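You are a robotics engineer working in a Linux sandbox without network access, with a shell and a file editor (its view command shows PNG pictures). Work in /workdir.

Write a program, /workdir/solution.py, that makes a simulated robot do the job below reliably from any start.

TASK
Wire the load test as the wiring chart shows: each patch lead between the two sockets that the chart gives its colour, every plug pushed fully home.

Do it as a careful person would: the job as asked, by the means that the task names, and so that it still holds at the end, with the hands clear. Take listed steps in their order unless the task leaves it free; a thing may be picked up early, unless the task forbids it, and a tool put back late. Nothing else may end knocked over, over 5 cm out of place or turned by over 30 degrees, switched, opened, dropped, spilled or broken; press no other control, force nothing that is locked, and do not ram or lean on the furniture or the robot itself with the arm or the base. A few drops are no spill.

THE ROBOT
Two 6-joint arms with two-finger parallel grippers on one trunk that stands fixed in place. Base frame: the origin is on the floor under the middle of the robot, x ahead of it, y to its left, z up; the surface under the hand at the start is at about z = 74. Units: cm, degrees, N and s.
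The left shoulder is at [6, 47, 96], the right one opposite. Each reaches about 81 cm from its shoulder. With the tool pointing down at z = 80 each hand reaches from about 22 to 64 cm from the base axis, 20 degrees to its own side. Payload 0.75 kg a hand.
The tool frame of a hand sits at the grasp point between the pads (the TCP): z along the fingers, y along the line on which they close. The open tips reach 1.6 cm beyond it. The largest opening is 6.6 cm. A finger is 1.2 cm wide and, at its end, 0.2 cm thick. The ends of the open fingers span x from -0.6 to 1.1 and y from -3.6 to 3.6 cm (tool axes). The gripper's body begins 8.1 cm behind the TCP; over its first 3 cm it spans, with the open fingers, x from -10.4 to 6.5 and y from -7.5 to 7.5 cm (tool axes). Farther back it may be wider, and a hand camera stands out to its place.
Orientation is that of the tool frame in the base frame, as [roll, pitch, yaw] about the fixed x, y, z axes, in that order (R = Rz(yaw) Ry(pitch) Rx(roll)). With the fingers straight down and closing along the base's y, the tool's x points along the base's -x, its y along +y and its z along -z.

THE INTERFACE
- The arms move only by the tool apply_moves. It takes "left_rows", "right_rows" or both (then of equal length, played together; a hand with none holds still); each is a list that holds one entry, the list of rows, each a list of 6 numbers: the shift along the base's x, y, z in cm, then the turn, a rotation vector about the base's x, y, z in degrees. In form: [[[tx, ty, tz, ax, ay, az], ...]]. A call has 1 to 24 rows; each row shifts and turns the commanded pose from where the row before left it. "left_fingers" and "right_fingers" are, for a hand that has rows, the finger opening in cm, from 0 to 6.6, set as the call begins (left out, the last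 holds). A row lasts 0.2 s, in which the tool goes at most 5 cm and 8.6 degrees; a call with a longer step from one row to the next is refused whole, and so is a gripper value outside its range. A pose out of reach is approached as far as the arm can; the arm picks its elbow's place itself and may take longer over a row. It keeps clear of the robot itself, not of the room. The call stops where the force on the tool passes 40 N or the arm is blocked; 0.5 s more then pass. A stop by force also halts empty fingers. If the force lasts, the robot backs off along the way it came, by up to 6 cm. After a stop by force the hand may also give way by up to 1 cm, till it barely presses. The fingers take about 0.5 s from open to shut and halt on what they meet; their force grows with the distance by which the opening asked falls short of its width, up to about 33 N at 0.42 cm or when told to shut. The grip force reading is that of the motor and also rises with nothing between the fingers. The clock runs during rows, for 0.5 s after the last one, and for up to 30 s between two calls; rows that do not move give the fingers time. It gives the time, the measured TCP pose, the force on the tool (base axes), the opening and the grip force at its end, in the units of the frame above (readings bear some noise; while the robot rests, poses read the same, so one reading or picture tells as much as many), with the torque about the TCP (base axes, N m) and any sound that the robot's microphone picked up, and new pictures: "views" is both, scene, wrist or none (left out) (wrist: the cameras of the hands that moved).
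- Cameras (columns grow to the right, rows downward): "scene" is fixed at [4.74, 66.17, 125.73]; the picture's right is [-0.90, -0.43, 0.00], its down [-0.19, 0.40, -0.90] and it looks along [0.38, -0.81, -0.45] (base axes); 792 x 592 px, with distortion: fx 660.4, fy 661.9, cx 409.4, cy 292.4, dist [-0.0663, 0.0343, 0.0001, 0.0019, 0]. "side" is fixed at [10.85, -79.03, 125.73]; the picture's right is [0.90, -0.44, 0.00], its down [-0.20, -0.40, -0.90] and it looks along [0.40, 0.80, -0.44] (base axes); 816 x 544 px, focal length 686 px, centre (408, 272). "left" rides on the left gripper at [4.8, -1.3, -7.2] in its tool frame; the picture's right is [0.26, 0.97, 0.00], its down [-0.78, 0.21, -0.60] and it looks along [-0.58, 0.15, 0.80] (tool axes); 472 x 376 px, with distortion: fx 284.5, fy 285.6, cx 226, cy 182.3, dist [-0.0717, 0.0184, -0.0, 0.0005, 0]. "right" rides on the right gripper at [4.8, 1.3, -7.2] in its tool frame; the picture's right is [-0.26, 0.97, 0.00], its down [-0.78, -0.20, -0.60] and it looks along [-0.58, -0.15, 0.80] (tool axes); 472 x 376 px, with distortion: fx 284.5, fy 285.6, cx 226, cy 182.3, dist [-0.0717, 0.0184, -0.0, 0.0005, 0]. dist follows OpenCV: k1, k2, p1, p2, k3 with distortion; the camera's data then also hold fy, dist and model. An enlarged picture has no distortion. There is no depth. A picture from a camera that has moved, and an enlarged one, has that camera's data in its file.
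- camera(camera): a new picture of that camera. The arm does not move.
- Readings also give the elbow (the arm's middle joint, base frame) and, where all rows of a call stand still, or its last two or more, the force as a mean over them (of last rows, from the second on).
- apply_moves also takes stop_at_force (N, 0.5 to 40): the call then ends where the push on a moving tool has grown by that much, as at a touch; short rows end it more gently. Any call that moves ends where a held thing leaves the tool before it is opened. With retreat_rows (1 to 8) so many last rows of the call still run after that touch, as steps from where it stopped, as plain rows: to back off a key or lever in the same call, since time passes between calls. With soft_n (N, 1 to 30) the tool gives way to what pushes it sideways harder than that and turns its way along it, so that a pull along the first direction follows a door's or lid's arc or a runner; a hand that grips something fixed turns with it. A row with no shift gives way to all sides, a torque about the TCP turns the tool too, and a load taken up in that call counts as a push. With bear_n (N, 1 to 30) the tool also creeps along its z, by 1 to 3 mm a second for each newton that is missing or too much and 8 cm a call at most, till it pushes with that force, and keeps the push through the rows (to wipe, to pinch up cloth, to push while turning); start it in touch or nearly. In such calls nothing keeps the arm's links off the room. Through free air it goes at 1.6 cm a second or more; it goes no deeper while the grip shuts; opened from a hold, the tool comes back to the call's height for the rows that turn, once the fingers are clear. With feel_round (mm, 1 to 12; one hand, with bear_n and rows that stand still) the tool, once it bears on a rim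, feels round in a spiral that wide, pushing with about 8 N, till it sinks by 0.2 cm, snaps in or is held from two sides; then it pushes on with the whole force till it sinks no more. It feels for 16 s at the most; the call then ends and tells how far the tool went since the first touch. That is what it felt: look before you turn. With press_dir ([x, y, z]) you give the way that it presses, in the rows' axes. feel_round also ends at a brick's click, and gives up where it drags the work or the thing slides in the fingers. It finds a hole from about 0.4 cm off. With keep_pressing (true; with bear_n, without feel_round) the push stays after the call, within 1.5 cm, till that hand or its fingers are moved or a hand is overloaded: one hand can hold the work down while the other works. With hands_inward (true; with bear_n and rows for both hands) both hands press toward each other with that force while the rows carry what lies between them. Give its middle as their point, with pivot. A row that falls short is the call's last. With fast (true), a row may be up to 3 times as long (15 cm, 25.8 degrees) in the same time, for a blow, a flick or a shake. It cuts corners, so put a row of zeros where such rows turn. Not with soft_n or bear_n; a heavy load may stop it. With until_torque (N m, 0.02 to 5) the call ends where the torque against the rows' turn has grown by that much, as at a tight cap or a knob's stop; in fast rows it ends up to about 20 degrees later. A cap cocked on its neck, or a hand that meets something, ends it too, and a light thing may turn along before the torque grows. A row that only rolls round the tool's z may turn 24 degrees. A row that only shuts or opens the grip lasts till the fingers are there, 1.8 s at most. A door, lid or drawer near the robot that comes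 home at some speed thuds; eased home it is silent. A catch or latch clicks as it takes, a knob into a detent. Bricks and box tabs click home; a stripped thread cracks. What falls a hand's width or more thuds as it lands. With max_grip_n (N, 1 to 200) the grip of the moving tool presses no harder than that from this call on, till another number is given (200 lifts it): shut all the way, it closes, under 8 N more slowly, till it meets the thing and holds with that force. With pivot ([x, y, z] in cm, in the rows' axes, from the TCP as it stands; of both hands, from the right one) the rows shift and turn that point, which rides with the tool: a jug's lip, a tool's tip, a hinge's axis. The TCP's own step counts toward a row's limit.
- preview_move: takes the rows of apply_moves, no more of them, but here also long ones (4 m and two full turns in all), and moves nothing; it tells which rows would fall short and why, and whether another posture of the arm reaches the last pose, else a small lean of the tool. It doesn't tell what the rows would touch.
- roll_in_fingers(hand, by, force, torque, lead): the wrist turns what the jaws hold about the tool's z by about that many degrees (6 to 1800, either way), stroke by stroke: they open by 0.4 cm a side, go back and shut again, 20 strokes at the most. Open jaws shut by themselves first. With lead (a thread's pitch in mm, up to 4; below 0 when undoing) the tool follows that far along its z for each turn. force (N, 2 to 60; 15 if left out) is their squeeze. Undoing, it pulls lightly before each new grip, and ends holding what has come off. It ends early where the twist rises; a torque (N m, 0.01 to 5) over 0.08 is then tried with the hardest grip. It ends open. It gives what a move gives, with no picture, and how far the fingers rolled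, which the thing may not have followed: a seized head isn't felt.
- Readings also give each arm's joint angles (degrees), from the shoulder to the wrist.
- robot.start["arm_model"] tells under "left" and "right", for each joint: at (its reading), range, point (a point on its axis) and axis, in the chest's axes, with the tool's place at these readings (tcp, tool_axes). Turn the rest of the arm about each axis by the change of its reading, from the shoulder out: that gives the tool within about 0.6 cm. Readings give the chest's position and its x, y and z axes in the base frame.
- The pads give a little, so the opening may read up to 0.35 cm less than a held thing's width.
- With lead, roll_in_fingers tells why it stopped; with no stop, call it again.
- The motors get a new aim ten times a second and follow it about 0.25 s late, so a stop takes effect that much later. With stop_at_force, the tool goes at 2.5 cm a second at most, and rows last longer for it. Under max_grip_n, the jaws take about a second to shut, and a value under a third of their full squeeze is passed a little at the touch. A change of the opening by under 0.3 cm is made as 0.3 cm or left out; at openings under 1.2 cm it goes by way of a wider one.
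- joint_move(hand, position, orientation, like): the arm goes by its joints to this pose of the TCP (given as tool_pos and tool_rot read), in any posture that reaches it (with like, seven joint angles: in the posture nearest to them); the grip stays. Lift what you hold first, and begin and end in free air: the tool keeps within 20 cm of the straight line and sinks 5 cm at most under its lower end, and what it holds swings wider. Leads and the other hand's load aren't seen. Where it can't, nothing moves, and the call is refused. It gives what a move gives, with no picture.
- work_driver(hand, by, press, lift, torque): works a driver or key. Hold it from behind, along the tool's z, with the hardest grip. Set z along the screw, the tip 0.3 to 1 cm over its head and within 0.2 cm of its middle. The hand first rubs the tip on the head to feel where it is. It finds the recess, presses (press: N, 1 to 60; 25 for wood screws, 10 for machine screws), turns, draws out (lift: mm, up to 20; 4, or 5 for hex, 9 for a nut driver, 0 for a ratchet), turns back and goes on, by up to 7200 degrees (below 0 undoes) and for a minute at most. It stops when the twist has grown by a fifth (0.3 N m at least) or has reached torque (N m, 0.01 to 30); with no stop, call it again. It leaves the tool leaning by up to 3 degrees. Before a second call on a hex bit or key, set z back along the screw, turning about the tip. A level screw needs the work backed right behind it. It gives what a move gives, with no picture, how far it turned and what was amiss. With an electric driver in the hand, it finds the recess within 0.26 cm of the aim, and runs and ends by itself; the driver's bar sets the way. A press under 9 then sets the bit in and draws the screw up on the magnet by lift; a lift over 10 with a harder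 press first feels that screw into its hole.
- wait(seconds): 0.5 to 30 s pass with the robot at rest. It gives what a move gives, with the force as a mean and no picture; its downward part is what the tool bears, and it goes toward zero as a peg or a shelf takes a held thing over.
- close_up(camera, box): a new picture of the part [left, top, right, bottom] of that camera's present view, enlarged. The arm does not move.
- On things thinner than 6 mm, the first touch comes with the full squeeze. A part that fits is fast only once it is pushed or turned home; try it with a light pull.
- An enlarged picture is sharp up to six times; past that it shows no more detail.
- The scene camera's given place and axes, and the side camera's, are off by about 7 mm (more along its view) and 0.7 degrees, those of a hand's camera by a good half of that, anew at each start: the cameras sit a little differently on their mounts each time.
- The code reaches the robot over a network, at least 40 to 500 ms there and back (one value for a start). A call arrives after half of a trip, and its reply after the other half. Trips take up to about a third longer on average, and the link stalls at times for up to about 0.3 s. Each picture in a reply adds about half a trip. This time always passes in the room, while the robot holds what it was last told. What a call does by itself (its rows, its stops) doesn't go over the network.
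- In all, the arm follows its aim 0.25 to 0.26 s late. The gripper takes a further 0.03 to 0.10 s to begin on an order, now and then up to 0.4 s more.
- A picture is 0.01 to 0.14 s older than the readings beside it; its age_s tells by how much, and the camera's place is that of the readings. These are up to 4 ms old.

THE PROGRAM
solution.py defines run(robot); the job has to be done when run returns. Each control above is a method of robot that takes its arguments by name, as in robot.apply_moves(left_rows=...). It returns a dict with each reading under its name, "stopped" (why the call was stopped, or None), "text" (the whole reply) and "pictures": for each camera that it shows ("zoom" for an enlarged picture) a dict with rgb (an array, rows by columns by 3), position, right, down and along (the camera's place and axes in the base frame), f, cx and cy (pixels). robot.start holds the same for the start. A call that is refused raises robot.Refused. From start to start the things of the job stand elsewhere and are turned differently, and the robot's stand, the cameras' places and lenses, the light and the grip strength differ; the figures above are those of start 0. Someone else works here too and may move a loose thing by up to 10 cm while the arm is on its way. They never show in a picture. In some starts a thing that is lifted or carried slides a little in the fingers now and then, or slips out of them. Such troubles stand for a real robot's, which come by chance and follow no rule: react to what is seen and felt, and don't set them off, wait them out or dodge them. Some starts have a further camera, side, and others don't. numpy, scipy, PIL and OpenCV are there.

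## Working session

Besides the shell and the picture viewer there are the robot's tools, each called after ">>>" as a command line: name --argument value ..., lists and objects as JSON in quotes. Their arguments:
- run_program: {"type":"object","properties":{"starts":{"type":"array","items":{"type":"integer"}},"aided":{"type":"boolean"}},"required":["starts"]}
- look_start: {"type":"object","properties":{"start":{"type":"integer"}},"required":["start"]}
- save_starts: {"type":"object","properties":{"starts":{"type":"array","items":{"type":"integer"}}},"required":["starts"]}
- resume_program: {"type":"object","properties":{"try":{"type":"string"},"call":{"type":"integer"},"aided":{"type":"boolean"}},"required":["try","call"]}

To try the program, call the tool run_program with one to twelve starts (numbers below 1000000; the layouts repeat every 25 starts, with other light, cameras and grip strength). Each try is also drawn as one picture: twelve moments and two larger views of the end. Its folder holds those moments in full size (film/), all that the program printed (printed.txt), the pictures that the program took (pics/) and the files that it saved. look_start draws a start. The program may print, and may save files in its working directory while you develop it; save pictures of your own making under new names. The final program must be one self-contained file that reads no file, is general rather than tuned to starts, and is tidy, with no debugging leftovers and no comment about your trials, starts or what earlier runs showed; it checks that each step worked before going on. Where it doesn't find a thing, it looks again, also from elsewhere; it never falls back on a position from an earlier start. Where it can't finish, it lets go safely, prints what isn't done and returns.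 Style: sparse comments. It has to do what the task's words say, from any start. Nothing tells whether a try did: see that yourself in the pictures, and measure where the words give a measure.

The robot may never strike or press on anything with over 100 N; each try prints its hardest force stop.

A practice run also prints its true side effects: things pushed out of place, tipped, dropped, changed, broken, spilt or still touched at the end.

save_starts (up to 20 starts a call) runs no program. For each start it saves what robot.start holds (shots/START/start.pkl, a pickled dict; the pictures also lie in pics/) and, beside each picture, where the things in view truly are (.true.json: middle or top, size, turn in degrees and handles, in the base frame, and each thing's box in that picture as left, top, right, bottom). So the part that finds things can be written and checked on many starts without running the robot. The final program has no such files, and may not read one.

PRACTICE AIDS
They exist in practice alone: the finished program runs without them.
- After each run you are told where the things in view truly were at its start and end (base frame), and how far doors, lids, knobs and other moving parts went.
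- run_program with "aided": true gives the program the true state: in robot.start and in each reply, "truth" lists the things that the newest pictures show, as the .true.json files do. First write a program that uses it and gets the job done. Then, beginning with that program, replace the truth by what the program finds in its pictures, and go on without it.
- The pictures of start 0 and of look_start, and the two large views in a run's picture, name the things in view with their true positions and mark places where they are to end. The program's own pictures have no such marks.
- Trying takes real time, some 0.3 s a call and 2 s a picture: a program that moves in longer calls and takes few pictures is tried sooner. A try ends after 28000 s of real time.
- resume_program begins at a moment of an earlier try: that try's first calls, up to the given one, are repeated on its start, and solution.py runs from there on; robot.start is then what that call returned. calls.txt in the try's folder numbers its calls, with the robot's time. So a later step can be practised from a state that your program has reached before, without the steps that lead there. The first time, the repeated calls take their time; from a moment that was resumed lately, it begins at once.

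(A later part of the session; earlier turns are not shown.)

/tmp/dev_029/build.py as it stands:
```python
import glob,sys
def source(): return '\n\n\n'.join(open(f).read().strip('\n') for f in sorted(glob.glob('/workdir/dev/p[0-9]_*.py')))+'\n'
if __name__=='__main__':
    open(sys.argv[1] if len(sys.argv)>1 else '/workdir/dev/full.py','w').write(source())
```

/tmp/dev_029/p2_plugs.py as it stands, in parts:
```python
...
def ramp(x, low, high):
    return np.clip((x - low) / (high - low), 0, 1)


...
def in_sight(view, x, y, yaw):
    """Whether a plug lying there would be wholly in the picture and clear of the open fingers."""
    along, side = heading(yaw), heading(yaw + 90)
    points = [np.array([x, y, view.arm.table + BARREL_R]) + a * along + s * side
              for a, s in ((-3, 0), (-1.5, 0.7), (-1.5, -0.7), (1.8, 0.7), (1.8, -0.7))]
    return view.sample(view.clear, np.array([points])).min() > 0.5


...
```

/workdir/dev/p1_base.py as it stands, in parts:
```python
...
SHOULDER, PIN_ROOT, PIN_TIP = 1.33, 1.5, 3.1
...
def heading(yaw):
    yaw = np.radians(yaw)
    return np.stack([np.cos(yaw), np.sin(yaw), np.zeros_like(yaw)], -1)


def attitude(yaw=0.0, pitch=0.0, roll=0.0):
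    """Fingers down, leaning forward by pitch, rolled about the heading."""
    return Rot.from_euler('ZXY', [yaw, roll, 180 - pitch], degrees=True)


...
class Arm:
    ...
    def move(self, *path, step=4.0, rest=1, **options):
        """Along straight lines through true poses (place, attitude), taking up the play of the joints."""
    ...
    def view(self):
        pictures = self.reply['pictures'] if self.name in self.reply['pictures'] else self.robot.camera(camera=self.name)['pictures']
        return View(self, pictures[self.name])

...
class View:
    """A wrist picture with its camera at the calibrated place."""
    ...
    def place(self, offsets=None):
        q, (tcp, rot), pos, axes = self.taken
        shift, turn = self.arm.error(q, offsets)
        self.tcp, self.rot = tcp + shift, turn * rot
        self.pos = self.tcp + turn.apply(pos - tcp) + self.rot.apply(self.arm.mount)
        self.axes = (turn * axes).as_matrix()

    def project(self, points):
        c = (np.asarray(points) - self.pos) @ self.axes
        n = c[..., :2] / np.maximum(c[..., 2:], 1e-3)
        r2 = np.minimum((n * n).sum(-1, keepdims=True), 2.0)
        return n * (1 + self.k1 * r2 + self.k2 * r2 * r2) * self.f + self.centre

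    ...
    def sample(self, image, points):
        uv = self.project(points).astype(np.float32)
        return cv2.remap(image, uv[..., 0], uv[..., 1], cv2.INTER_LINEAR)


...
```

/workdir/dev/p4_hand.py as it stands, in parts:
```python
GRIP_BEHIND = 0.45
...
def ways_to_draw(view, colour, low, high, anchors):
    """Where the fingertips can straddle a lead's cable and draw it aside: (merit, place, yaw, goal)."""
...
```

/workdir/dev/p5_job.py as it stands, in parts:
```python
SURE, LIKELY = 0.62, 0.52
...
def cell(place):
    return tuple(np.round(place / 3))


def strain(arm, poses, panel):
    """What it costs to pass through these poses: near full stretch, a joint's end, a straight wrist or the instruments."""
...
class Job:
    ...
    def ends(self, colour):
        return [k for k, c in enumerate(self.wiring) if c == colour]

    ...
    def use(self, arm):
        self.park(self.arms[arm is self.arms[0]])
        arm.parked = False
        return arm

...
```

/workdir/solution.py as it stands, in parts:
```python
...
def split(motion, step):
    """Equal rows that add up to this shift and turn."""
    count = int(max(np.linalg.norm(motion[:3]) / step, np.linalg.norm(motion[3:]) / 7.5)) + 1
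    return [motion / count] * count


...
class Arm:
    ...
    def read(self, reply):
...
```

```bash
cd /workdir && sed -n 790,1262p solution.py
```

```text
            views += [self.look(arm, place, 25) for place in ([29, 22 * s, 100], [38, 6 * s, 88], [29, 5 * s, 103])]
            tops += [self.look(arm, [29, y * s, 102], 0, 8) for y in (7, 24)]
            own = [v for v in views + tops if v.arm is arm]
            calibrate_fingers(arm, own)
            arm.wood = wood_colour(own[-2:])
        rings = [find_rings(view, PANEL) for view in views]
        for arm, y, pitch in product(self.arms[::-1], (2, 12), (12, 30)):
            if SOCKETS not in map(len, rings):
                views.append(self.look(arm, [23, y * arm.side, 106], pitch))
                rings.append(find_rings(views[-1], PANEL))
        if SOCKETS not in map(len, rings):
            raise Failed('the sockets are not all seen')
        whole = list(map(len, rings)).index(SOCKETS)
        self.sockets = views[whole].hit(rings[whole], 0, PANEL)
        for least, doubt in ((5, 4), (2, 1)):
            sightings = [(v, p, match_row(v, p, self.sockets, doubt)) for v, p in zip(views, rings) if len(p) >= least]
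            self.sockets = fit_rig(self.arms, [s for s in sightings if s[2] is not None], self.sockets)
            for view in views + tops:
                view.place()
        self.panel = self.sockets[:, 0].mean()
        self.read_wiring()
        for view in tops:
            self.search(view)

    def read_wiring(self):
        middle = self.sockets.mean(0)
        near, far = self.arms[::-1 if middle[1] < 2 else 1]
        for arm, x, inward in ((near, 25, 10), (near, 22, 16), (near, 22, 4), (far, 24, 10), (far, 22, 20)):
            y = arm.side * max(arm.side * middle[1], -2)
            self.look(arm, [x, y, 94], 32, inward)
            view = arm.zoom(middle + [[17, 22, 18], [17, -22, 18], [13, 0, 6]], 8)
            self.wiring = read_chart(view, middle)
            if self.wiring:
                return
        raise Failed('the chart cannot be read')

    def search(self, view, least=SURE):
        """Bring the list of lying plugs up to date with a picture taken with open fingers."""
        view.clear = view.arm.clear
        maps = colour_maps(view)
        right, left = self.sockets[[-1, 0], 1]
        low, high = (20, right - 14), (self.panel - 0.5, left + 14)
        for colour in COLOURS:
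            count = len(self.free_sockets(colour))
            found = find_plugs(view, maps[colour] * view.clear, low, high) if count else []
            found = [p for p in found if p[0] > (least if right - 7 < p[2] < left + 7 else 0.82)]
            unseen = [p for p in self.lying[colour] if not in_sight(view, *p[1:])
                      and all(np.linalg.norm(p[1:3] - other[1:3]) > 2 for other in found)]
            self.lying[colour] = (found + unseen)[:count]
            if found:
                self.last_seen[colour] = np.mean([p[2] for p in found[:count]])

    def missing(self, colour):
        return len(self.lying[colour]) < len(self.free_sockets(colour))

    def look_down(self, x, y):
        y = np.clip(y, self.sockets[-1, 1] - 5, self.sockets[0, 1] + 5)
        arm = min(self.arms, key=lambda arm: 12 * arm.parked - arm.side * y)
        reach = max(arm.side * y, 0.6 * (x - 29))
        return self.look(arm, [x, arm.side * reach, 102], 0, 8 + 2 * (reach - arm.side * y))

    def overlook(self, colour):
        """Look down on the table where this lead was, and farther afield while a plug of it is missing."""
        y = self.last_seen.get(colour, self.sockets[self.ends(colour), 1].mean())
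        for shift, x, least in ((0, 27, SURE), (-14, 25, SURE), (14, 25, SURE), (0, 35, LIKELY), (-26, 27, LIKELY), (26, 27, LIKELY)):
            self.search(self.look_down(x, y + shift), least)
            if not self.missing(colour):
                return

    def loop(self, colour):
        """Points on the table along the loop that this lead makes once it is plugged in."""
        a, b = self.sockets[self.ends(colour), 1]
        u = np.sin(np.linspace(-np.pi / 2, np.pi / 2, 25))
        return np.c_[self.panel - 2 - np.sqrt(235 - (a - b) ** 2 / 4) * np.sqrt(1 - np.abs(u) ** 2.5), (a + b + (a - b) * u) / 2]

    def covering(self, first, second):
        """How much the finished loop of one lead would hinder the plugs of another."""
        loop, cost = self.loop(first), 0
        low, high = loop[:, 1].min(), loop[:, 1].max()
        beyond = max(max(low - y, y - high, 0) for y in self.sockets[self.ends(second), 1])
        for plug in self.lying[second]:
            cost += (1.5 + 2 * ramp(plug[1], 39, 44)) * ramp(np.linalg.norm(loop - plug[1:3], axis=1).min(), 3.5, 1)
            cost += ramp(min(plug[2] - low, high - plug[2]), -2, 1) * ramp(plug[1], 32, 38) * (0.3 + 0.15 * beyond)
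        return cost

    def next_lead(self):
        """A lead that is begun is finished first; else the order is taken in which finished loops hinder least."""
        left = [c for c in COLOURS if self.free_sockets(c)]
        costs = {(a, b): self.covering(a, b) for a, b in permutations(left, 2)}

        def cost(order):
            return (sum(costs[a, b] for k, a in enumerate(order) for b in order[k + 1:])
                    + 12 * len(self.free_sockets(order[0])) + 8 * max(self.failures[order[0]] - 2, 0))

        return min(permutations(left), key=cost)[0]

    def insertion(self, arm, socket, pitch):
        """Cost and roll of the easiest pose at the socket."""
        home = self.sockets[socket] + [-2, 0, 1.4]
        return min((strain(arm, [(home, attitude(0, pitch, roll))], self.panel) + 0.003 * roll ** 2, roll)
                   for roll in -arm.side * np.arange(0, 31, 5))

    def grasps(self, arm, plug, pitch, goal, roll_there, turns):
        """Cost and grip of each way to take the plug up and carry it to the goal."""
        for roll, turn in product(-arm.side * np.array([0, 5, 10]), turns):
            place, rot = grasp_pose(arm, plug, (pitch, roll, turn))
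            yaw = (plug[3] + turn + 180) % 360 - 180
            poses = [(place, rot)] + [(place + t * (goal - place) + 5 * Z,
                                       attitude((1 - t) * yaw, pitch, roll + t * (roll_there - roll))) for t in (0, 0.3, 0.6)]
            if abs(yaw) < 105:
                yield (strain(arm, poses, self.panel) + 0.01 * roll ** 2 + 0.06 * (25 - pitch) + 0.1 * min(abs(turn), 40),
                       (pitch, roll, turn))

    def awkward(self, colour, plug, socket):
        """What speaks against beginning the lead with this plug and socket."""
        cost = 0.1 * abs(plug[2] - self.sockets[socket, 1])
        for partner in self.lying[colour]:
            if partner is not plug and len(self.free_sockets(colour)) == 2:
                way = 1 if socket == self.ends(colour)[0] else -1
                cost += 6 * (way * (plug[2] - partner[2]) < 0) + 0.8 * max(way * (partner[2] - self.sockets[socket, 1]) + 3.5, 0)
        return cost + 4 * self.failures[colour, cell(plug[1:3])]

    def choose(self, colour):
        """The best (plug, arm, grip, socket, roll there); the roll is None if the plug has to be laid elsewhere first."""
        options = []
        for plug, socket, arm in product(self.lying[colour], self.free_sockets(colour), self.arms):
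            awkward = self.awkward(colour, plug, socket) + 0.3 * arm.parked
            for pitch in (25, 20, 15):
                there, roll = self.insertion(arm, socket, pitch)
                if np.isfinite(there):
                    options += [(awkward + there + cost, plug, arm, grip, socket, roll) for cost, grip in self.grasps(
                        arm, plug, pitch, self.sockets[socket] - [6, 0, 2], roll, (0, -12, 12, -24, 24))]
            spot = np.array([36, arm.side * max(arm.side * self.sockets[socket, 1], 0), TABLE + 2])
            for pitch, turns in ((25, (0, -24, 24)), (10, (0, -24, 24)), (0, (0, 180))):
                options += [(awkward + 9 + cost, plug, arm, grip, socket, None)
                            for cost, grip in self.grasps(arm, plug, pitch, spot, 0, turns)]
        cost, *best = min(options, key=lambda option: option[0], default=[np.inf])
        if not np.isfinite(cost):
            raise Hindered(f'no {colour} plug is within reach')
        return best

    def examine(self, arm, colour, plug):
        """A close look from above, just before the plug is taken; returns the picture and the plug's place."""
        y = max(arm.side * plug[2], min(plug[1] - 47, 1))
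        view = self.look(arm, [plug[1] - 5, arm.side * y, TABLE + 14], 15, 8 + 3 * (y - arm.side * plug[2]))
        view.clear = arm.clear
        found = find_plugs(view, colour_maps(view)[colour] * view.clear, plug[1:3] - 4, plug[1:3] + 4)
        found = [p for p in found if p[0] > LIKELY and np.linalg.norm(p[1:3] - plug[1:3]) < 1.5
                 and heading(p[3]) @ heading(plug[3]) > 0.94]
        if not found:
            self.lying[colour] = [p for p in self.lying[colour] if p is not plug]
            self.search(view)
            moved = plug[0] > SURE and self.failures[colour, cell(plug[1:3])] < 2
            raise (Moved if moved else Hindered)(f'the {colour} plug is not seen where it was')
        return view, found[0]

    def pick(self, arm, colour, plug, grip):
        view, plug = self.examine(arm, colour, plug)
        cost, along, left, right = way_down(view, colour, plug, grip, self.panel)
        plugged = [c for c in COLOURS if c != colour and len(self.free_sockets(c)) < 2]
        cost += 1.5 * (plug[1] > 39 and spanned(view, plug, plugged))
        cost += 2 * (plug[1] > self.panel - 5.1 and any(abs(self.sockets[k, 1] - plug[2]) < 3 for k in self.seated))
        if cost > 1.6 + 0.6 * self.draws[colour]:
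            raise Hindered(f'other leads lie too near the {colour} plug')
        opening, height = left + right, touch_height(*grip[:2], left + right)
        sideways = heading(plug[3] + grip[2] + 90)

        def above(along, lift):
            place, rot = grasp_pose(arm, plug, grip, opening)
            return place + along * heading(plug[3]) + (left - right) / 2 * sideways + lift * Z, rot

        place, rot = above(along, 7)
        arm.move((place + [min(self.panel - 6 - place[0], 0), 0, 2], rot), above(along, 4), above(along, 1.8),
                 step=2.5, rest=2, fingers=opening, look=True)
        for _ in range(3):
            plug = plug + offset_seen(arm.view(), colour, plug) * (abs(along) < 2.2)
            miss = (above(along, 0)[0] - arm.pos) @ sideways
            if abs(miss) < min(left, right) - 0.8:
                break
            arm.move(above(along, 3.5), above(along, 1.8), step=1.5, rest=2, look=True)
        gap = lower(arm, height)
        if gap > 0.55:
            raise Hindered(f'something is in the way of the {colour} plug')
        for _ in range(3):
            slide = (above(0, 0)[0] - arm.pos) @ heading(plug[3])
            if abs(slide) < 0.45:
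                break
            arm.move((arm.pos + (slide - 0.2 * np.sign(slide)) * heading(plug[3]), arm.rot), step=0.7, rest=2, look=True)
            plug = plug + offset_seen(arm.view(), colour, plug)
        for _ in range(2):
            press = 0.3 + np.clip(arm.pos[2] - arm.table - height, 0, 0.6)
            arm.move((arm.pos - press * Z, arm.rot), step=0.3, fingers=opening)
            arm.grip(0)
            if 0.99 < arm.width < 1.25:
                break
        self.lying[colour] = [p for p in self.lying[colour] if np.linalg.norm(p[1:3] - plug[1:3]) > 2]
        if not arm.holds():
            raise Failed(f'the {colour} plug is not in the fingers')
        if arm.width > 1.085 + 0.02 * self.failures[colour]:
            raise Hindered(f'another lead is gripped with the {colour} plug')
        # Backing away first keeps the pin from hooking a cable that lies over it.
        back = 3.2 - min(along, 0) if abs(plug[3]) < 105 else 2
        arm.move((arm.pos - back * heading(plug[3]) + 1.2 * Z, arm.rot), step=2.5, rest=0)
        return np.array([min(arm.pos[0], self.panel - 6), arm.pos[1], TABLE + 9]), arm.rot

    def aim(self, arm, socket, pitch):
        """The held plug's tip and axis from a close picture, which also corrects the hole's place if it shows enough of it."""
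        if not arm.holds():
            raise Failed('the plug has slipped out of the fingers')
        frame = arm.rot * attitude(0, pitch).inv()
        view = arm.zoom(np.array([arm.pos + frame.apply([-2.4, 0, -1.5]), self.sockets[socket] + 0.9 * Z]), 12)
        mask_near_finger(view)
        centre, axis, seen = find_held(view, pitch)
        guess, reach = (self.sockets[socket], 1.3) if self.hole is None else (self.hole, 0.5)
        hole, size, share = find_hole(view, np.r_[self.sockets[socket, 0] + arm.panel_error, guess[1:]], reach)
        ahead = frame.inv().apply(centre - view.tcp)[0]
        leeway = min(self.failures[self.wiring[socket]], 4)
        if seen < 0.6 - 0.04 * leeway or not -0.35 - 0.1 * leeway < ahead < 1.7:
            raise Failed('the plug sits badly in the fingers')
        if hole[0] - centre[0] < PIN_TIP + 1.6 and hooked(view, centre, axis, self.wiring[socket]):
            raise Failed('another lead hangs on the pin')
        if share > 0.3:
            self.hole = view.pos + (hole - view.pos) / size ** 0.4
        return centre + PIN_TIP * axis, axis

    def line_up(self, arm, socket, pitch, offset):
        """Bring the pin square in front of the hole; returns what is left between them."""
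        for _ in range(7):
            tip, axis = self.aim(arm, socket, pitch)
            if self.hole is None:
                arm.move((arm.pos + [-0.3, -0.7 * arm.side, 0], arm.rot), rest=2)
                continue
            miss = self.hole + offset - tip
            if 0.6 < miss[0] < 1.6 and np.hypot(*miss[1:]) < 0.25 * miss[0] and axis[0] > np.cos(np.radians(2.5)):
                return miss
            turn = Rot.from_rotvec(np.cross(axis, X) * (axis[0] < np.cos(np.radians(1.2))))
            goal, rot = self.hole + offset - [0.9, 0, 0.07] + turn.apply(arm.pos - tip), turn * arm.rot
            arm.move((goal - 2 * X, rot), (goal, rot), step=1.0, rest=2)
            if np.linalg.norm(goal - arm.pos) > 2:
                raise Failed('the lead is caught')
        raise Failed('the pin cannot be lined up')

    def enter(self, arm, socket, pitch):
        """Put the pin into the hole under a light push; returns the hand's x where the pin is at the panel."""
        self.hole = None
        # The push drifts inward and down, so the pin starts a little outward and high.
        for outward, up in ((0.06, 0.11), (0.14, 0.18), (0.04, 0.22), (0.16, 0.06), (0, 0)):
            miss = self.line_up(arm, socket, pitch, np.array([0, outward * arm.side, up]))
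            touch, arm.snapped = arm.pos + miss, False
            for place in np.linspace(arm.pos, touch - 0.35 * X, 3)[1:]:
                arm.move((place, arm.rot), step=0.25, rest=2)
            arm.bear(6 * X, advance=touch[0] - arm.pos[0] + 0.45)
            if 0.15 < arm.pos[0] - touch[0] < 0.7:
                arm.bear(10 * X)
            if 0.35 < arm.pos[0] - touch[0] < 0.6:
                arm.bear(12 * X - 3 * Z, 12 * X + 3 * Z, 12 * X)
            depth = arm.pos[0] - touch[0]
            if depth > 0.6:
                return touch[0]
            if depth < 0.3:
                arm.panel_error += 0.6 * max(depth - 0.04, -0.4)
            arm.bear(0 * X)
            arm.move((arm.pos - X, arm.rot), (arm.pos - 2 * X, arm.rot), step=1.1, rest=2)
        raise Failed('the pin does not find the hole')

    def push_home(self, arm, reached, most=24):
        """Push harder, at last with a wiggle against jamming, till the plug snaps in; returns the last push."""
        push, limit = 0, reached + 1.7
        for load, side in ((10, 0), (14, 0), (18, 0), (20, 5 * Z), (20, 4 * Y), (24, 8 * Z), (24, 6 * Y)):
            if arm.snapped or load > most or arm.reply['stopped'] or np.linalg.norm(arm.force) > 33 or arm.pos[0] > limit:
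                break
            advance = max(arm.pos[0] - reached, 0)
            push, reached = load, reached + advance
            arm.bear(*(push * X + way * side for way in ((-1, 1, 0) if np.any(side) else [0])), advance=advance)
        if arm.snapped and not arm.reply['stopped']:
            arm.bear(min(push, 18) * X, advance=np.clip(arm.pos[0] - reached, 0, 0.6))
        arm.bear(0 * X)
        return push

    def insert(self, arm, lifted, socket, pitch, roll):
        rot = attitude(0, pitch, roll)
        before = self.sockets[socket] - (PIN_TIP + GRIP_BEHIND + 2.7) * X + attitude(0, 0, roll).apply([0, -0.4 * arm.side, -1.4])
        arm.move(lifted, (before + [-1, 0, 4], rot), (before - X, rot), (before, rot), step=2.5, rest=2)
        panel = self.enter(arm, socket, pitch)
        if self.push_home(arm, panel + 0.5) <= 20 and arm.snapped:
            arm.panel_error += 0.8 * np.clip(arm.pos[0] - panel - SEATED_DEPTH, -0.3, 0.4)
        self.heard.discard(socket)
        self.record_push(arm, socket)

    def record_push(self, arm, socket):
        self.seated.discard(socket), self.loose.discard(socket)
        (self.seated if arm.snapped else self.loose).add(socket)
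        if arm.snapped:
            self.heard.add(socket)

    def inspect(self, sockets):
        """Look at neighbouring sockets and note which hold a plug, and which of these have snapped in and look home."""
        places = self.sockets[sockets]
        arm = self.arms[int(places[:, 1].mean() < 0)]
        self.look(arm, places.mean(0) + [-11, 0, 9], 20, 8)
        view = arm.zoom(np.vstack([places + Z, places - 4.5 * X]), 25)
        for socket in sockets:
            hole, gap, clear = find_seated(view, self.sockets[socket] + arm.panel_error * X)
            if self.wiring[socket] == 'black':
                gap += SHEEN
            self.seated.discard(socket), self.loose.discard(socket)
            if clear > 0.45:
                home = socket in self.heard and gap < min(0.12 * self.failures[socket], 0.35)
                (self.seated if home else self.loose).add(socket)
        return arm, hole - (PIN_ROOT + gap) * X

    def finish(self, socket):
        """Take a fresh, deep hold of a plug that hangs in its socket and push it home; pull it out if it will not go."""
        arm, middle = self.inspect([socket])
        if socket not in self.loose | self.seated:
            return
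        _, roll, pitch = min(self.insertion(arm, socket, pitch) + (pitch,) for pitch in (25, 20, 15))
        rot = attitude(0, pitch, roll)
        place, up = middle + attitude(0, 0, roll).apply([0.7, 0, -0.9]), -rot.apply(Z)
        arm.move((place + 5 * up + 2 * Z, rot), (place + 3 * up, rot), (place, rot), step=1.5, rest=2, fingers=2.4)
        arm.grip(0)
        arm.snapped = False
        self.failures[socket] += 1
        if arm.holds():
            self.push_home(arm, arm.pos[0], 20 if socket in self.heard and self.failures[socket] < 2 else 24)
        if arm.holds() and not arm.snapped and socket in self.loose and self.failures[socket] >= 3:
            self.failures[socket] = 0
            self.loose.remove(socket)
            self.withdraw(arm, pitch)
            return self.release(arm)
        self.record_push(arm, socket)
        self.release(arm)
        if not arm.snapped:
            self.inspect([socket])

    def free_spot(self, arm, y, rot):
        """A place on the table near y, within the arm's reach, that is clear of loops and plugs."""
        loops = [self.loop(c) for c in COLOURS if not self.free_sockets(c)]
        taken = np.vstack([np.zeros((1, 2))] + loops + [p[1:3] for plugs in self.lying.values() for p in plugs])
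        spots = np.array(list(product((33, 36, 39, 42), arm.side * max(arm.side * y, 0) + np.arange(-5, 6))))
        room = np.linalg.norm(spots[:, None] - taken, axis=2).min(1)
        effort = [min(strain(arm, [(np.r_[spot, TABLE + 2], rot)], self.panel), 9) for spot in spots]
        return spots[(np.minimum(room, 4) - 0.15 * np.abs(spots - [38, y]).sum(1) - effort).argmax()]

    def put_down(self, arm, path, y, pitch, yaw=0):
        rot, height = attitude(yaw, pitch), touch_height(pitch, 0, 1.2)
        spot = self.free_spot(arm, y, rot)
        arm.move(*path, (np.r_[spot, TABLE + 9], rot), (np.r_[spot, arm.table + height + 1.5], rot), step=2.5)
        arm.send([[0, 0, -0.15, 0, 0, 0]] * 9, stop_at_force=6)

    def withdraw(self, arm, pitch):
        back = arm.pos - 3.5 * X
        self.put_down(arm, [(back, arm.rot), (back + 3 * Z, arm.rot)], back[1], pitch)

    def release(self, arm):
        arm.grip(2.4)
        up = -arm.rot.apply(Z)
        arm.move((arm.pos + 4 * up, arm.rot), (arm.pos + 4 * up + [-3, 0, 7], arm.rot), step=2.5, rest=0)

    def let_go(self):
        """Lay down what a hand still holds, and lift that hand clear."""
        for arm in self.arms:
            if 0.6 < arm.width < 1.6 and arm.pos[2] > arm.table + 3:
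                self.withdraw(arm, np.degrees(np.arccos(-arm.rot.apply(Z)[2])))
            if arm.pos[2] < arm.table + 11:
                self.release(arm)

    def draw_out(self, colour):
        """Straddle a lead's cable where it lies free and draw it along the table, so that its plugs come into the open."""
        self.draws[colour] += 1
        right, left = self.sockets[[-1, 0], 1]
        y, ways = self.last_seen.get(colour, self.sockets[self.ends(colour), 1].mean()), []
        plugged = [k for k in self.ends(colour) if k in self.seated]
        for shift in (0, -12, 12, -26, 26):
            view = self.look_down(26, y + shift)
            view.clear = view.arm.clear
            for merit, place, yaw, goal in ways_to_draw(view, colour, (25, right - 4), (self.panel - 8, left + 4), self.sockets[plugged]):
                for arm in self.arms:
                    poses = [(p + 1.6 * Z, attitude(yaw)) for p in (place, goal)]
                    tried = self.failures[colour, cell(place[:2])]
                    ways.append((merit - 0.2 * strain(arm, poses, self.panel) - 0.1 * arm.parked - 0.4 * tried, arm, place, yaw, goal))
            merit, *way = max(ways, key=lambda way: way[0], default=[-np.inf])
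            if merit > 1.9 - 0.02 * abs(shift):
                break
        if merit < 0.5:
            raise Failed(f'the {colour} lead cannot be drawn out')
        arm, place, yaw, goal = way
        rot, height = attitude(yaw), touch_height(0, 0)
        self.failures[colour, cell(place[:2])] += 1
        self.use(arm).move((place + 12 * Z, rot), (place + (height + 4) * Z, rot), (place + (height + 1.6) * Z, rot), step=2.5, rest=2, fingers=2)
        if lower(arm, height) > 0.55:
            raise Failed(f'something is in the way of the {colour} lead')
        # A plugged lead runs loosely through the fingers, which end crosswise so that its free end stays on the table.
        turn = np.copysign(90, yaw if abs(yaw) > 25 else place[1] - (left + right) / 2) - yaw if plugged else 0
        arm.grip(1 if plugged else 0)
        options = {'bear_n': 2} if plugged else {}
        for part in (0.25, 0.5, 0.75, 1):
            level = arm.pos[2] if plugged else arm.table + height + 0.8
            arm.move((np.r_[(place + part * (goal - place))[:2], level], attitude(yaw + part * turn)), step=1, **options)
            if np.hypot(*arm.force[:2]) > 14:
                arm.move((arm.pos - 1.5 * unit(goal - place), arm.rot), step=1)
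                break
        self.lying[colour], self.last_seen[colour] = [], (y + goal[1]) / 2
        self.release(arm)
        if plugged:
            self.inspect(plugged)

    def plug_in(self, colour):
        if self.missing(colour) and self.draws[colour] <= self.failures[colour]:
            raise Hindered(f'a {colour} plug is not to be seen')
        plug, arm, grip, socket, roll = self.choose(colour)
        self.failures[colour, cell(plug[1:3])] += 1
        partner = [p[2] for p in self.lying[colour] if p is not plug]
        lifted = self.pick(arm, colour, plug, grip)
        self.lying[colour] = []
        if roll is None:
            yaw = np.clip((plug[3] + 360) % 360 - 180 - 100 * np.sign(plug[3]), -100, 100) if grip[2] == 180 else 0
            self.put_down(arm, [lifted], self.sockets[socket, 1], grip[0], yaw)
            self.last_seen[colour] = arm.pos[1]
        else:
            self.last_seen[colour] = np.mean([self.sockets[socket, 1]] + 3 * partner)
            self.insert(arm, lifted, socket, grip[0], roll)
        self.release(arm)

    def step(self):
        """Do the next thing: push a loose plug home, look for a plug, plug one in, or draw its lead into the open."""
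        if self.loose:
            return self.finish(min(self.loose, key=self.failures.__getitem__))
        colour = self.next_lead()
        if self.missing(colour):
            self.overlook(colour)
            if not self.missing(colour):
                return
        try:
            self.plug_in(colour)
        except Failed as trouble:
            print('Trying again:', trouble)
            self.failures[colour] += 0.3 if isinstance(trouble, Moved) else 1
            self.let_go()
            if isinstance(trouble, Hindered) or self.failures[colour] >= 3 + 2 * self.draws[colour]:
                self.draw_out(colour)

    def wire(self):
        for _ in range(110):
            try:
                self.step()
                if len(self.seated) == SOCKETS:
                    for first in range(0, SOCKETS, 2):
                        self.inspect([first, first + 1])
            except Exception as trouble:
                print('Trying again:', trouble)
                self.let_go()
            if len(self.seated) == SOCKETS:
                return


def run(robot):
    job = Job(robot)
    try:
        job.survey()
        job.wire()
    except Exception as trouble:
        print('Stopped:', trouble)
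    job.let_go()
    for arm in job.arms:
        job.park(arm)
    undone = sorted(set(range(SOCKETS)) - job.seated)
    if not job.wiring:
        print('Not done: no lead is plugged in.')
    elif undone:
        print('Not done:', ', '.join(f'{job.wiring[k]} plug in socket {k + 1} from the left' for k in undone))
    else:
        print('All leads are wired as the chart shows.')
```

```bash
cd /workdir && python3 -m pyflakes solution.py 2>&1 | head; python3 - <<'E'
import ast
src=open('solution.py').read()
t=ast.parse(src)
for f in ast.walk(t):
    if isinstance(f,ast.FunctionDef):
        st={n.id for n in ast.walk(f) if isinstance(n,ast.Name) and isinstance(n.ctx,ast.Store)}
        ld={n.id for n in ast.walk(f) if isinstance(n,ast.Name) and isinstance(n.ctx,ast.Load)}
        args={a.arg for a in f.args.args}
        u=(st|args)-ld-{'_','self'}
        if u: print(f.name,f.lineno,u)
names={n.id for n in ast.walk(t) if isinstance(n,ast.Name) and isinstance(n.ctx,ast.Load)}|{n.attr for n in ast.walk(t) if isinstance(n,ast.Attribute) and isinstance(n.ctx,ast.Load)}
for n in ast.walk(t):
    if isinstance(n,(ast.FunctionDef,ast.ClassDef)) and n.name not in names: print('unused def',n.name)
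    if isinstance(n,ast.Attribute) and isinstance(n.ctx,ast.Store) and n.attr not in names: print('unused attr',n.attr)
for n in t.body:
    if isinstance(n,ast.Assign):
        for x in ast.walk(n.targets[0]):
            if isinstance(x,ast.Name) and x.id not in names: print('unused const',x.id)
print(sorted(((len(l),i+1) for i,l in enumerate(src.split('\n'))),reverse=True)[:12])
E
cat dev/final.py; python3 dev/sm.py '031*' | cut -c1-150 | head -70
```

```text
python3.13: No module named pyflakes
unused def run
unused def __init__
unused def __init__
unused def __init__
[(146, 1179), (138, 1166), (135, 1170), (134, 854), (133, 191), (130, 1071), (130, 724), (130, 664), (129, 909), (129, 863), (129, 565), (129, 544)]
import re,sys
sys.path.insert(0,'/workdir/dev')
import build
s=build.source()
s=s.replace("    def note(self, tag, **data):\n        pass\n\n","")
s=re.sub(r"^ *self\.note\(.*\)\n","",s,flags=re.M)
open(sys.argv[1] if len(sys.argv)>1 else '/workdir/solution.py','w').write(s)
== 031_start501 clean 9
42 gre(0.8 42,7,55) s7 r 25,0,0,0 way2.5/-1.5 !!other leads lie too near green D1.5(35,-10>30,-19) D2.4(36,-11>29,-19)
59 gre(0.9 34,-9,53) s7 r 20,0,0,0 way3.1/-4.0 !!other leads lie too near green D2.0(30,-18>36,-17)
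73 gre(0.8 37,-8,71) s7 r 25,0,0,0 way3.1/-4.0 !!other leads lie too near green D2.1(32,-20>28,-19)
86 yel(0.9 38,21,-9) s4 l 25,0,0,-5 a a miss-0.09 a a a P20+
143 red(0.9 39,-0,55) s0 l 15,-10,0,0 !!red is not seen where it was
245 gre(0.9 39,10,88) s7 r 25,0,0,0 !!something is in way of green D1.4(39,5>42,2) D2.4(35,-6>30,-16)
289 blu(0.9 42,-24,-58) s9 r 25,0,0,0 way0.4/0.0S !!other leads lie too near blue D1.8(38,-18>34,-19) D1.8(39,-20>35,-21)
== 031_start506 clean 10
214 red(0.9 41,19,-16) s0 l 25,0,0,0 !!red is not seen where it was
== 031_start507 clean 6
39 red(1.0 38,6,-69) s2 l 25,0,0,0 a a miss0.12 a a P20+
120 yel(0.9 40,20,-29) s4 l 20,0,0,-20 a a P20-
143 I4:0.50,0.90 P18+
181 bla(0.8 40,-10,-14) s3 r 25,0,0,25 ah11 a a P20-
205 I3:0.80,0.78 P18+
219 bla(0.8 38,-14,-73) s5 r 25,0,0,0 a a P20-
241 I5:0.50,0.76 P14+
== 031_start508 clean 7
110 red(0.9 38,9,-19) s2 l 25,0,0,0 !!red is not seen where it was
134 red(0.8 47,15,54) s0 l 25,0,0,0 way1.2/-1.5 !!other leads lie too near red D2.4(35,5>30,14) I2:0.08,0.91
147 I2:0.10,0.91 P20-
162 red(0.9 47,14,41) s0 l 25,0,0,0 way1.1/-1.5 !!other leads lie too near red D2.3(35,8>32,19) I2:0.00,0.90
202 bla(0.9 39,-12,-2) s3 r 25,0,0,20 a a P20-
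224 I3:0.64,0.75 P20+
262 blu(0.9 43,-25,30) s6 r 20,5,0,0 way0.5/0.0S !!other leads lie too near blue D2.6(35,-29>27,-22)
278 blu(0.9 40,-29,-3) s9 r 25,0,0,0 a a miss-0.11 a a P20+
309 blu(0.9 41,-16,50) s6 r 25,5,0,0 way0.8/-1.5S !!other leads lie too near blue D2.2(33,-28>29,-24)
323 blu(0.9 33,-15,86) s6 r 25,0,0,0 way0.7/0.5S a a a P18+ I2:0.04,0.90
== 031_start512 clean 8
84 yel(0.9 46,11,-18) s4 l 25,0,0,-15 a a miss0.12 a a a P20+
116 red(0.9 37,11,1) s0 l 25,0,0,0 way2.1/-2.5S !!other leads lie too near red D2.6(25,12>25,23)
204 blu(0.9 44,-20,5) s6 r 25,0,0,0 way3.9/1.0 !!other leads lie too near blue D2.4(33,-25>29,-18)
218 blu(0.8 37,-16,26) s6 r 20,0,0,0 way1.7/1.0S a58 a a a a a miss0.18 a a a miss0.07 a ah31 a65h35 a a a miss0.18 a a a a a miss0.01 a a miss0.06 !!
321 bla(0.8 46,-8,54) s3 r 25,0,0,20 !!something is in way of black D2.8(34,-19>26,-27)
339 bla(0.9 38,-15,63) s3 r 25,0,0,20 way0.6/-1.0 a a P20-
362 I3:0.80,0.79 P18+
== 031_start519 clean 10
159 yel(0.6 40,1,128) s4 r 25,0,-24,0 way3.8/0.0S !!other leads lie too near yellow D1.5(35,0>28,4) D1.5(35,0>28,4) D1.7(35,-0>29,9) !!Failed('somethi
171 yel(0.6 40,1,128) s4 r 25,0,-24,0 way3.2/3.0S !!other leads lie too near yellow D1.4(34,-2>29,4) D1.5(33,-2>28,4) D1.5(33,-2>28,4) D1.5(33,-2>28,4
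198 yel(0.6 40,1,131) s4 r 0,10,180,None way1.0/0.0S w0.24 w0.24 !!yellow is not in fingers
213 yel(0.8 36,2,36) s4 r 25,0,0,0 way3.5/3.0 !!other leads lie too near yellow D1.4(39,2>31,-0) D1.4(39,2>31,-0) D1.4(39,2>31,-0) D1.4(34,-1>29,9)
313 blu(0.8 40,-38,-62) s9 r 25,0,0,0 way0.4/0.0S !!other leads lie too near blue D2.6(32,-22>29,-11)
329 blu(1.0 24,-22,-122) s9 r 25,0,24,0 way1.1/1.5S !!something is in way of blue D2.5(26,-20>31,-29)
== 031_start523 clean 8
62 bla(0.8 37,-10,-1) s3 r 25,0,0,20 a a P20-
85 I3:1.03,0.81 P20+
224 yel(0.9 44,19,6) s4 l 25,0,0,-20 way3.2/3.0 !!other leads lie too near yellow D2.8(28,16>25,6)
260 yel(0.9 45,13,7) s4 l 25,0,0,-20 a a miss0.08 a a a P20-
294 I4:0.59,0.90 P18+
== 031_start524 clean 9
158 gre(0.9 44,5,37) s8 r 25,5,0,0 way1.9/-1.5S !!other leads lie too near green D2.7(28,5>25,16)
170 yel(0.9 38,28,10) s1 l 25,0,0,0 way0.9/0.5S a60 a50 !!plug sits badly in fingers
185 yel(0.8 42,26,0) s1 l 25,0,0,0 way3.3/0.0 !!other leads lie too near yellow D2.7(26,24>26,35)
221 yel(0.7 45,20,-28) s4 l 20,0,0,0 way1.2/-1.5S !!other leads lie too near yellow D2.6(33,29>30,18)
237 gre(0.7 41,6,-4) s8 r 25,10,0,0 way0.5/0.0S !!something is in way of green D2.7(25,10>25,-1)
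304 gre(0.8 38,9,86) s7 r 25,0,0,5 a a P20+ I0:0.00,0.89 I5:0.01,0.72
341 I0:0.00,0.89 P20-
356 P20-
```

```bash
cd /workdir && rm -rf /tmp/dev_031 && cp -r dev /tmp/dev_031 && awk 'length>124{print FILENAME": "FNR": "$0}' dev/p[1-5]*_*.py | grep -v 'self.note'; grep -n 'discard' dev/p5_job.py; grep -n 'self.note' dev/p*_*.py | cut -c1-140
```

```text
dev/p1_base.py: 191:         pictures = self.reply['pictures'] if self.name in self.reply['pictures'] else self.robot.camera(camera=self.name)['pictures']
dev/p2_plugs.py: 85:         if plug[0] > 0.3 and in_sight(view, *plug[1:]) and all(np.linalg.norm(plug[1:3] - other[1:3]) > 1.1 for other in kept):
dev/p3_held.py: 28:     corners = view.tcp + view.rot.apply(np.array([[0.6, 0.59, 1.6], [1.43, 1.15, -4], [1.5, 4, -2]]) * [1, -view.arm.side, 1])
dev/p3_held.py: 52:         return ((step / (step + 0.15) - 0.5) * view.sample(view.clear, points)).mean(1) - 0.004 * ((trials / spread) ** 2).sum(1)
dev/p3_held.py: 73:         trials = np.array(list(product(np.arange(-1.4, 1.5, 0.1), np.linspace(-0.24, 0.24, 9), [depth], [0], range(-20, 21, 4))))
dev/p4_hand.py: 31:     cv2.line(maps[colour], *view.project(ends).astype(int).tolist(), 0, int(1.6 * view.f[0] / np.linalg.norm(ends[0] - view.pos)))
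dev/p4_hand.py: 91:         merits = 2 * ramp(line, 0.2, 0.7) - 1 - np.sort(beside)[:, -4:].mean(1) + 0.3 * np.abs(heading(yaws)[:, 1]) * (line > 0.6)
dev/p4_hand.py: 94:         gains = 0.06 * np.linalg.norm(goals[:, None] - cable, axis=2).min(1) + 0.05 * (high[0] - goals[:, 0]) - 1.5 * crossed
dev/p5_job.py: 124:         for shift, x, least in ((0, 27, SURE), (-14, 25, SURE), (14, 25, SURE), (0, 35, LIKELY), (-26, 27, LIKELY), (26, 27, LIKELY)):
dev/p5_job.py: 133:         return np.c_[self.panel - 2 - np.sqrt(235 - (a - b) ** 2 / 4) * np.sqrt(1 - np.abs(u) ** 2.5), (a + b + (a - b) * u) / 2]
dev/p5_job.py: 168:                                        attitude((1 - t) * yaw, pitch, roll + t * (roll_there - roll))) for t in (0, 0.3, 0.6)]
dev/p5_job.py: 179:                 cost += 6 * (way * (plug[2] - partner[2]) < 0) + 0.8 * max(way * (partner[2] - self.sockets[socket, 1]) + 3.5, 0)
dev/p5_job.py: 271:         """The held plug's tip and axis from a close picture, which also corrects the hole's place if it shows enough of it."""
dev/p5_job.py: 350:         before = self.sockets[socket] - (PIN_TIP + GRIP_BEHIND + 2.7) * X + attitude(0, 0, roll).apply([0, -0.4 * arm.side, -1.4])
dev/p5_job.py: 446:             for merit, place, yaw, goal in ways_to_draw(view, colour, (25, right - 4), (self.panel - 8, left + 4), self.sockets[plugged]):
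dev/p5_job.py: 450:                     ways.append((merit - 0.2 * strain(arm, poses, self.panel) - 0.1 * arm.parked - 0.4 * tried, arm, place, yaw, goal))
dev/p5_job.py: 460:         self.use(arm).move((place + 12 * Z, rot), (place + (height + 4) * Z, rot), (place + (height + 1.6) * Z, rot), step=2.5, rest=2, fingers=2)
355:        self.heard.discard(socket)
359:        self.seated.discard(socket), self.loose.discard(socket)
375:            self.seated.discard(socket), self.loose.discard(socket)
dev/p5_job.py:90:            self.note('chart', view=view, wiring=self.wiring)
dev/p5_job.py:110:        self.note('search', view=view, lying=self.lying)
dev/p5_job.py:209:        self.note('examine', view=view, colour=colour, plug=plug, found=found)
dev/p5_job.py:221:        self.note('way', cost=cost, along=along, left=left, right=right, spanned=spanned(view, plug, plugged))
dev/p5_job.py:239:            self.note('hover', view=arm.view(), colour=colour, plug=plug, miss=miss)
dev/p5_job.py:252:            self.note('slid', view=arm.view(), colour=colour, plug=plug, slide=slide)
dev/p5_job.py:257:            self.note('grip', arm=arm, colour=colour, gap=gap, press=press)
dev/p5_job.py:281:        self.note('aim', view=view, socket=socket, pitch=pitch, miss=hole - centre - PIN_TIP * axis, axis=np.degrees(axis[
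dev/p5_job.py:317:            self.note('fed', arm=arm, left=touch - arm.pos, miss=miss)
dev/p5_job.py:326:            self.note('missed', depth=depth)
dev/p5_job.py:344:        self.note('pushed', load=push, heard=arm.snapped)
dev/p5_job.py:374:            self.note('inspect', view=view, socket=socket, gap=gap, clear=clear)
dev/p5_job.py:452:            self.note('draw', view=view, merit=merit, way=way)
dev/p5_job.py:482:        self.note('wire', colour=colour, plug=plug, socket=socket, arm=arm, grip=[int(g) for g in grip], roll=roll if roll
dev/p5_job.py:508:            self.note('trouble', text=str(trouble))
dev/p5_job.py:517:            self.note('state', job=self)
dev/p5_job.py:524:                self.note('trouble', text=repr(trouble), error=trouble)
```

```bash
cd /workdir && cat > /tmp/tidy.py <<'E'
import re
def sub(f,a,b):
    s=open(f).read()
    assert s.count(a)==1,(f,a,s.count(a))
    open(f,'w').write(s.replace(a,b))
p1,p2,p3,p4,p5=['dev/'+n for n in ('p1_base.py','p2_plugs.py','p3_held.py','p4_hand.py','p5_job.py')]
sub(p1,"""        pictures = self.reply['pictures'] if self.name in self.reply['pictures'] else self.robot.camera(camera=self.name)['pictures']
        return View(self, pictures[self.name])""",
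"""        reply = self.reply if self.name in self.reply['pictures'] else self.robot.camera(camera=self.name)
        return View(self, reply['pictures'][self.name])""")
sub(p2,"""        if plug[0] > 0.3 and in_sight(view, *plug[1:]) and all(np.linalg.norm(plug[1:3] - other[1:3]) > 1.1 for other in kept):
""","""        apart = all(np.linalg.norm(plug[1:3] - other[1:3]) > 1.1 for other in kept)
        if plug[0] > 0.3 and apart and in_sight(view, *plug[1:]):
""")
sub(p3,"""    corners = view.tcp + view.rot.apply(np.array([[0.6, 0.59, 1.6], [1.43, 1.15, -4], [1.5, 4, -2]]) * [1, -view.arm.side, 1])
""","""    finger = np.array([[0.6, 0.59, 1.6], [1.43, 1.15, -4], [1.5, 4, -2]]) * [1, -view.arm.side, 1]
    corners = view.tcp + view.rot.apply(finger)
""")
sub(p3,"""        return ((step / (step + 0.15) - 0.5) * view.sample(view.clear, points)).mean(1) - 0.004 * ((trials / spread) ** 2).sum(1)
""","""        support = (step / (step + 0.15) - 0.5) * view.sample(view.clear, points)
        return support.mean(1) - 0.004 * ((trials / spread) ** 2).sum(1)
""")
sub(p3,"""        trials = np.array(list(product(np.arange(-1.4, 1.5, 0.1), np.linspace(-0.24, 0.24, 9), [depth], [0], range(-20, 21, 4))))
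""","""        trials = np.array(list(product(np.arange(-1.4, 1.5, 0.1), np.linspace(-0.24, 0.24, 9), [depth],
                                       [0], range(-20, 21, 4))))
""")
sub(p4,"""    cv2.line(maps[colour], *view.project(ends).astype(int).tolist(), 0, int(1.6 * view.f[0] / np.linalg.norm(ends[0] - view.pos)))
""","""    thickness = int(1.6 * view.f[0] / np.linalg.norm(ends[0] - view.pos))
    cv2.line(maps[colour], *view.project(ends).astype(int).tolist(), 0, thickness)
""")
sub(p4,"""        merits = 2 * ramp(line, 0.2, 0.7) - 1 - np.sort(beside)[:, -4:].mean(1) + 0.3 * np.abs(heading(yaws)[:, 1]) * (line > 0.6)
""","""        merits = 2 * ramp(line, 0.2, 0.7) - 1 - np.sort(beside)[:, -4:].mean(1)
        merits += 0.3 * np.abs(heading(yaws)[:, 1]) * (line > 0.6)
""")
sub(p4,"""        gains = 0.06 * np.linalg.norm(goals[:, None] - cable, axis=2).min(1) + 0.05 * (high[0] - goals[:, 0]) - 1.5 * crossed
        gains -= 9 * ((goals[:, :2] < low) | (goals[:, :2] > high)).any(1)
""","""        gains = 0.06 * np.linalg.norm(goals[:, None] - cable, axis=2).min(1) + 0.05 * (high[0] - goals[:, 0])
        gains -= 1.5 * crossed + 9 * ((goals[:, :2] < low) | (goals[:, :2] > high)).any(1)
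""")
sub(p5,"""        for shift, x, least in ((0, 27, SURE), (-14, 25, SURE), (14, 25, SURE), (0, 35, LIKELY), (-26, 27, LIKELY), (26, 27, LIKELY)):
""","""        for shift, x, least in ((0, 27, SURE), (-14, 25, SURE), (14, 25, SURE),
                                (0, 35, LIKELY), (-26, 27, LIKELY), (26, 27, LIKELY)):
""")
sub(p5,"""        return np.c_[self.panel - 2 - np.sqrt(235 - (a - b) ** 2 / 4) * np.sqrt(1 - np.abs(u) ** 2.5), (a + b + (a - b) * u) / 2]
""","""        bulge = np.sqrt(235 - (a - b) ** 2 / 4) * np.sqrt(1 - np.abs(u) ** 2.5)
        return np.c_[self.panel - 2 - bulge, (a + b + (a - b) * u) / 2]
""")
sub(p5,"""            poses = [(place, rot)] + [(place + t * (goal - place) + 5 * Z,
                                       attitude((1 - t) * yaw, pitch, roll + t * (roll_there - roll))) for t in (0, 0.3, 0.6)]
""","""            poses = [(place, rot)] + [
                (place + t * (goal - place) + 5 * Z, attitude((1 - t) * yaw, pitch, roll + t * (roll_there - roll)))
                for t in (0, 0.3, 0.6)]
""")
sub(p5,"""                cost += 6 * (way * (plug[2] - partner[2]) < 0) + 0.8 * max(way * (partner[2] - self.sockets[socket, 1]) + 3.5, 0)
""","""                cost += 6 * (way * (plug[2] - partner[2]) < 0)
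                cost += 0.8 * max(way * (partner[2] - self.sockets[socket, 1]) + 3.5, 0)
""")
sub(p5,'''"""The held plug's tip and axis from a close picture, which also corrects the hole's place if it shows enough of it."""''',
'''"""The held plug's tip and axis from a close picture, which also corrects the hole's place."""''')
sub(p5,"""        before = self.sockets[socket] - (PIN_TIP + GRIP_BEHIND + 2.7) * X + attitude(0, 0, roll).apply([0, -0.4 * arm.side, -1.4])
""","""        before = self.sockets[socket] - (PIN_TIP + GRIP_BEHIND + 2.7) * X
        before += attitude(0, 0, roll).apply([0, -0.4 * arm.side, -1.4])
""")
sub(p5,"""            for merit, place, yaw, goal in ways_to_draw(view, colour, (25, right - 4), (self.panel - 8, left + 4), self.sockets[plugged]):
""","""            for merit, place, yaw, goal in ways_to_draw(view, colour, low, high, self.sockets[plugged]):
""")
sub(p5,"""        right, left = self.sockets[[-1, 0], 1]
        y, ways = self""","""        right, left = self.sockets[[-1, 0], 1]
        low, high = (25, right - 4), (self.panel - 8, left + 4)
        y, ways = self""")
sub(p5,"""                    tried = self.failures[colour, cell(place[:2])]
                    ways.append((merit - 0.2 * strain(arm, poses, self.panel) - 0.1 * arm.parked - 0.4 * tried, arm, place, yaw, goal))
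""","""                    effort = 0.2 * strain(arm, poses, self.panel) + 0.1 * arm.parked
                    ways.append((merit - effort - 0.4 * self.failures[colour, cell(place[:2])], arm, place, yaw, goal))
""")
sub(p5,"""        self.use(arm).move((place + 12 * Z, rot), (place + (height + 4) * Z, rot), (place + (height + 1.6) * Z, rot), step=2.5, rest=2, fingers=2)
""","""        descent = [(place + lift * Z, rot) for lift in (12, height + 4, height + 1.6)]
        self.use(arm).move(*descent, step=2.5, rest=2, fingers=2)
""")
sub(p5,"""    def record_push(self, arm, socket):
        self.seated.discard(socket), self.loose.discard(socket)
""","""    def forget(self, socket):
        self.seated.discard(socket)
        self.loose.discard(socket)

    def record_push(self, arm, socket):
        self.forget(socket)
""")
sub(p5,"            self.seated.discard(socket), self.loose.discard(socket)\n","            self.forget(socket)\n")
E
python3 /tmp/tidy.py && python3 dev/build.py && python3 dev/final.py && python3 -c "import solution" && awk 'length>120{print FNR": "$0}' solution.py; grep -n 'note' solution.py; md5sum solution.py
```

```text
128:         """Share of the full stretch; in degrees the shoulder's room and the wrist's bend in and across the arm's plane."""
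459:     return 0.4 * np.minimum(left, right) + 0.2 * front + 0.15 * tail + core @ [0.04, 0.04, 0.04, 0.07, 0.06, -0.05, -0.08]
597:     votes = np.maximum(fall(centres, RING_R, 0.08), 0).mean(1) + 0.5 * np.maximum(-fall(centres, HOLE_R, 0.08), 0).mean(1)
648:     """Pose of the hand with its tips on the table beside the plug; grip is (pitch, roll, turn from the plug's heading)."""
665:     """Where along the plug the fingertips can best come down among the other leads: (cost, along, left gap, right gap)."""
682:                 under = view.sample(clutter, centre + sole + np.array([gap - 0.15, gap + 0.1, gap + 0.4])[:, None] * side)
724:         return view.sample(image, place + steps[:, :1] * heading(yaw)[:, None] + steps[:, 1:] * heading(yaw + 90)[:, None])
752:     """What it costs to pass through these poses: near full stretch, a joint's end, a straight wrist or the instruments."""
788:         self.use(arm).move((np.array(place, float), attitude(-inward * arm.side, pitch)), fingers=OPEN, rest=2, look=True)
909:                 yield (strain(arm, poses, self.panel) + 0.01 * roll ** 2 + 0.06 * (25 - pitch) + 0.1 * min(abs(turn), 40),
923:         """The best (plug, arm, grip, socket, roll there); the roll is None if the plug has to be laid elsewhere first."""
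987:             arm.move((arm.pos + (slide - 0.2 * np.sign(slide)) * heading(plug[3]), arm.rot), step=0.7, rest=2, look=True)
1069:             if arm.snapped or load > most or arm.reply['stopped'] or np.linalg.norm(arm.force) > 33 or arm.pos[0] > limit:
1117:         """Take a fresh, deep hold of a plug that hangs in its socket and push it home; pull it out if it will not go."""
1173:         """Straddle a lead's cable where it lies free and draw it along the table, so that its plugs come into the open."""
1205:             arm.move((np.r_[(place + part * (goal - place))[:2], level], attitude(yaw + part * turn)), step=1, **options)
1101:        """Look at neighbouring sockets and note which hold a plug, and which of these have snapped in and look home."""
f9dcf2727fdfb5c877a16d9fcbaf51b3  solution.py
```

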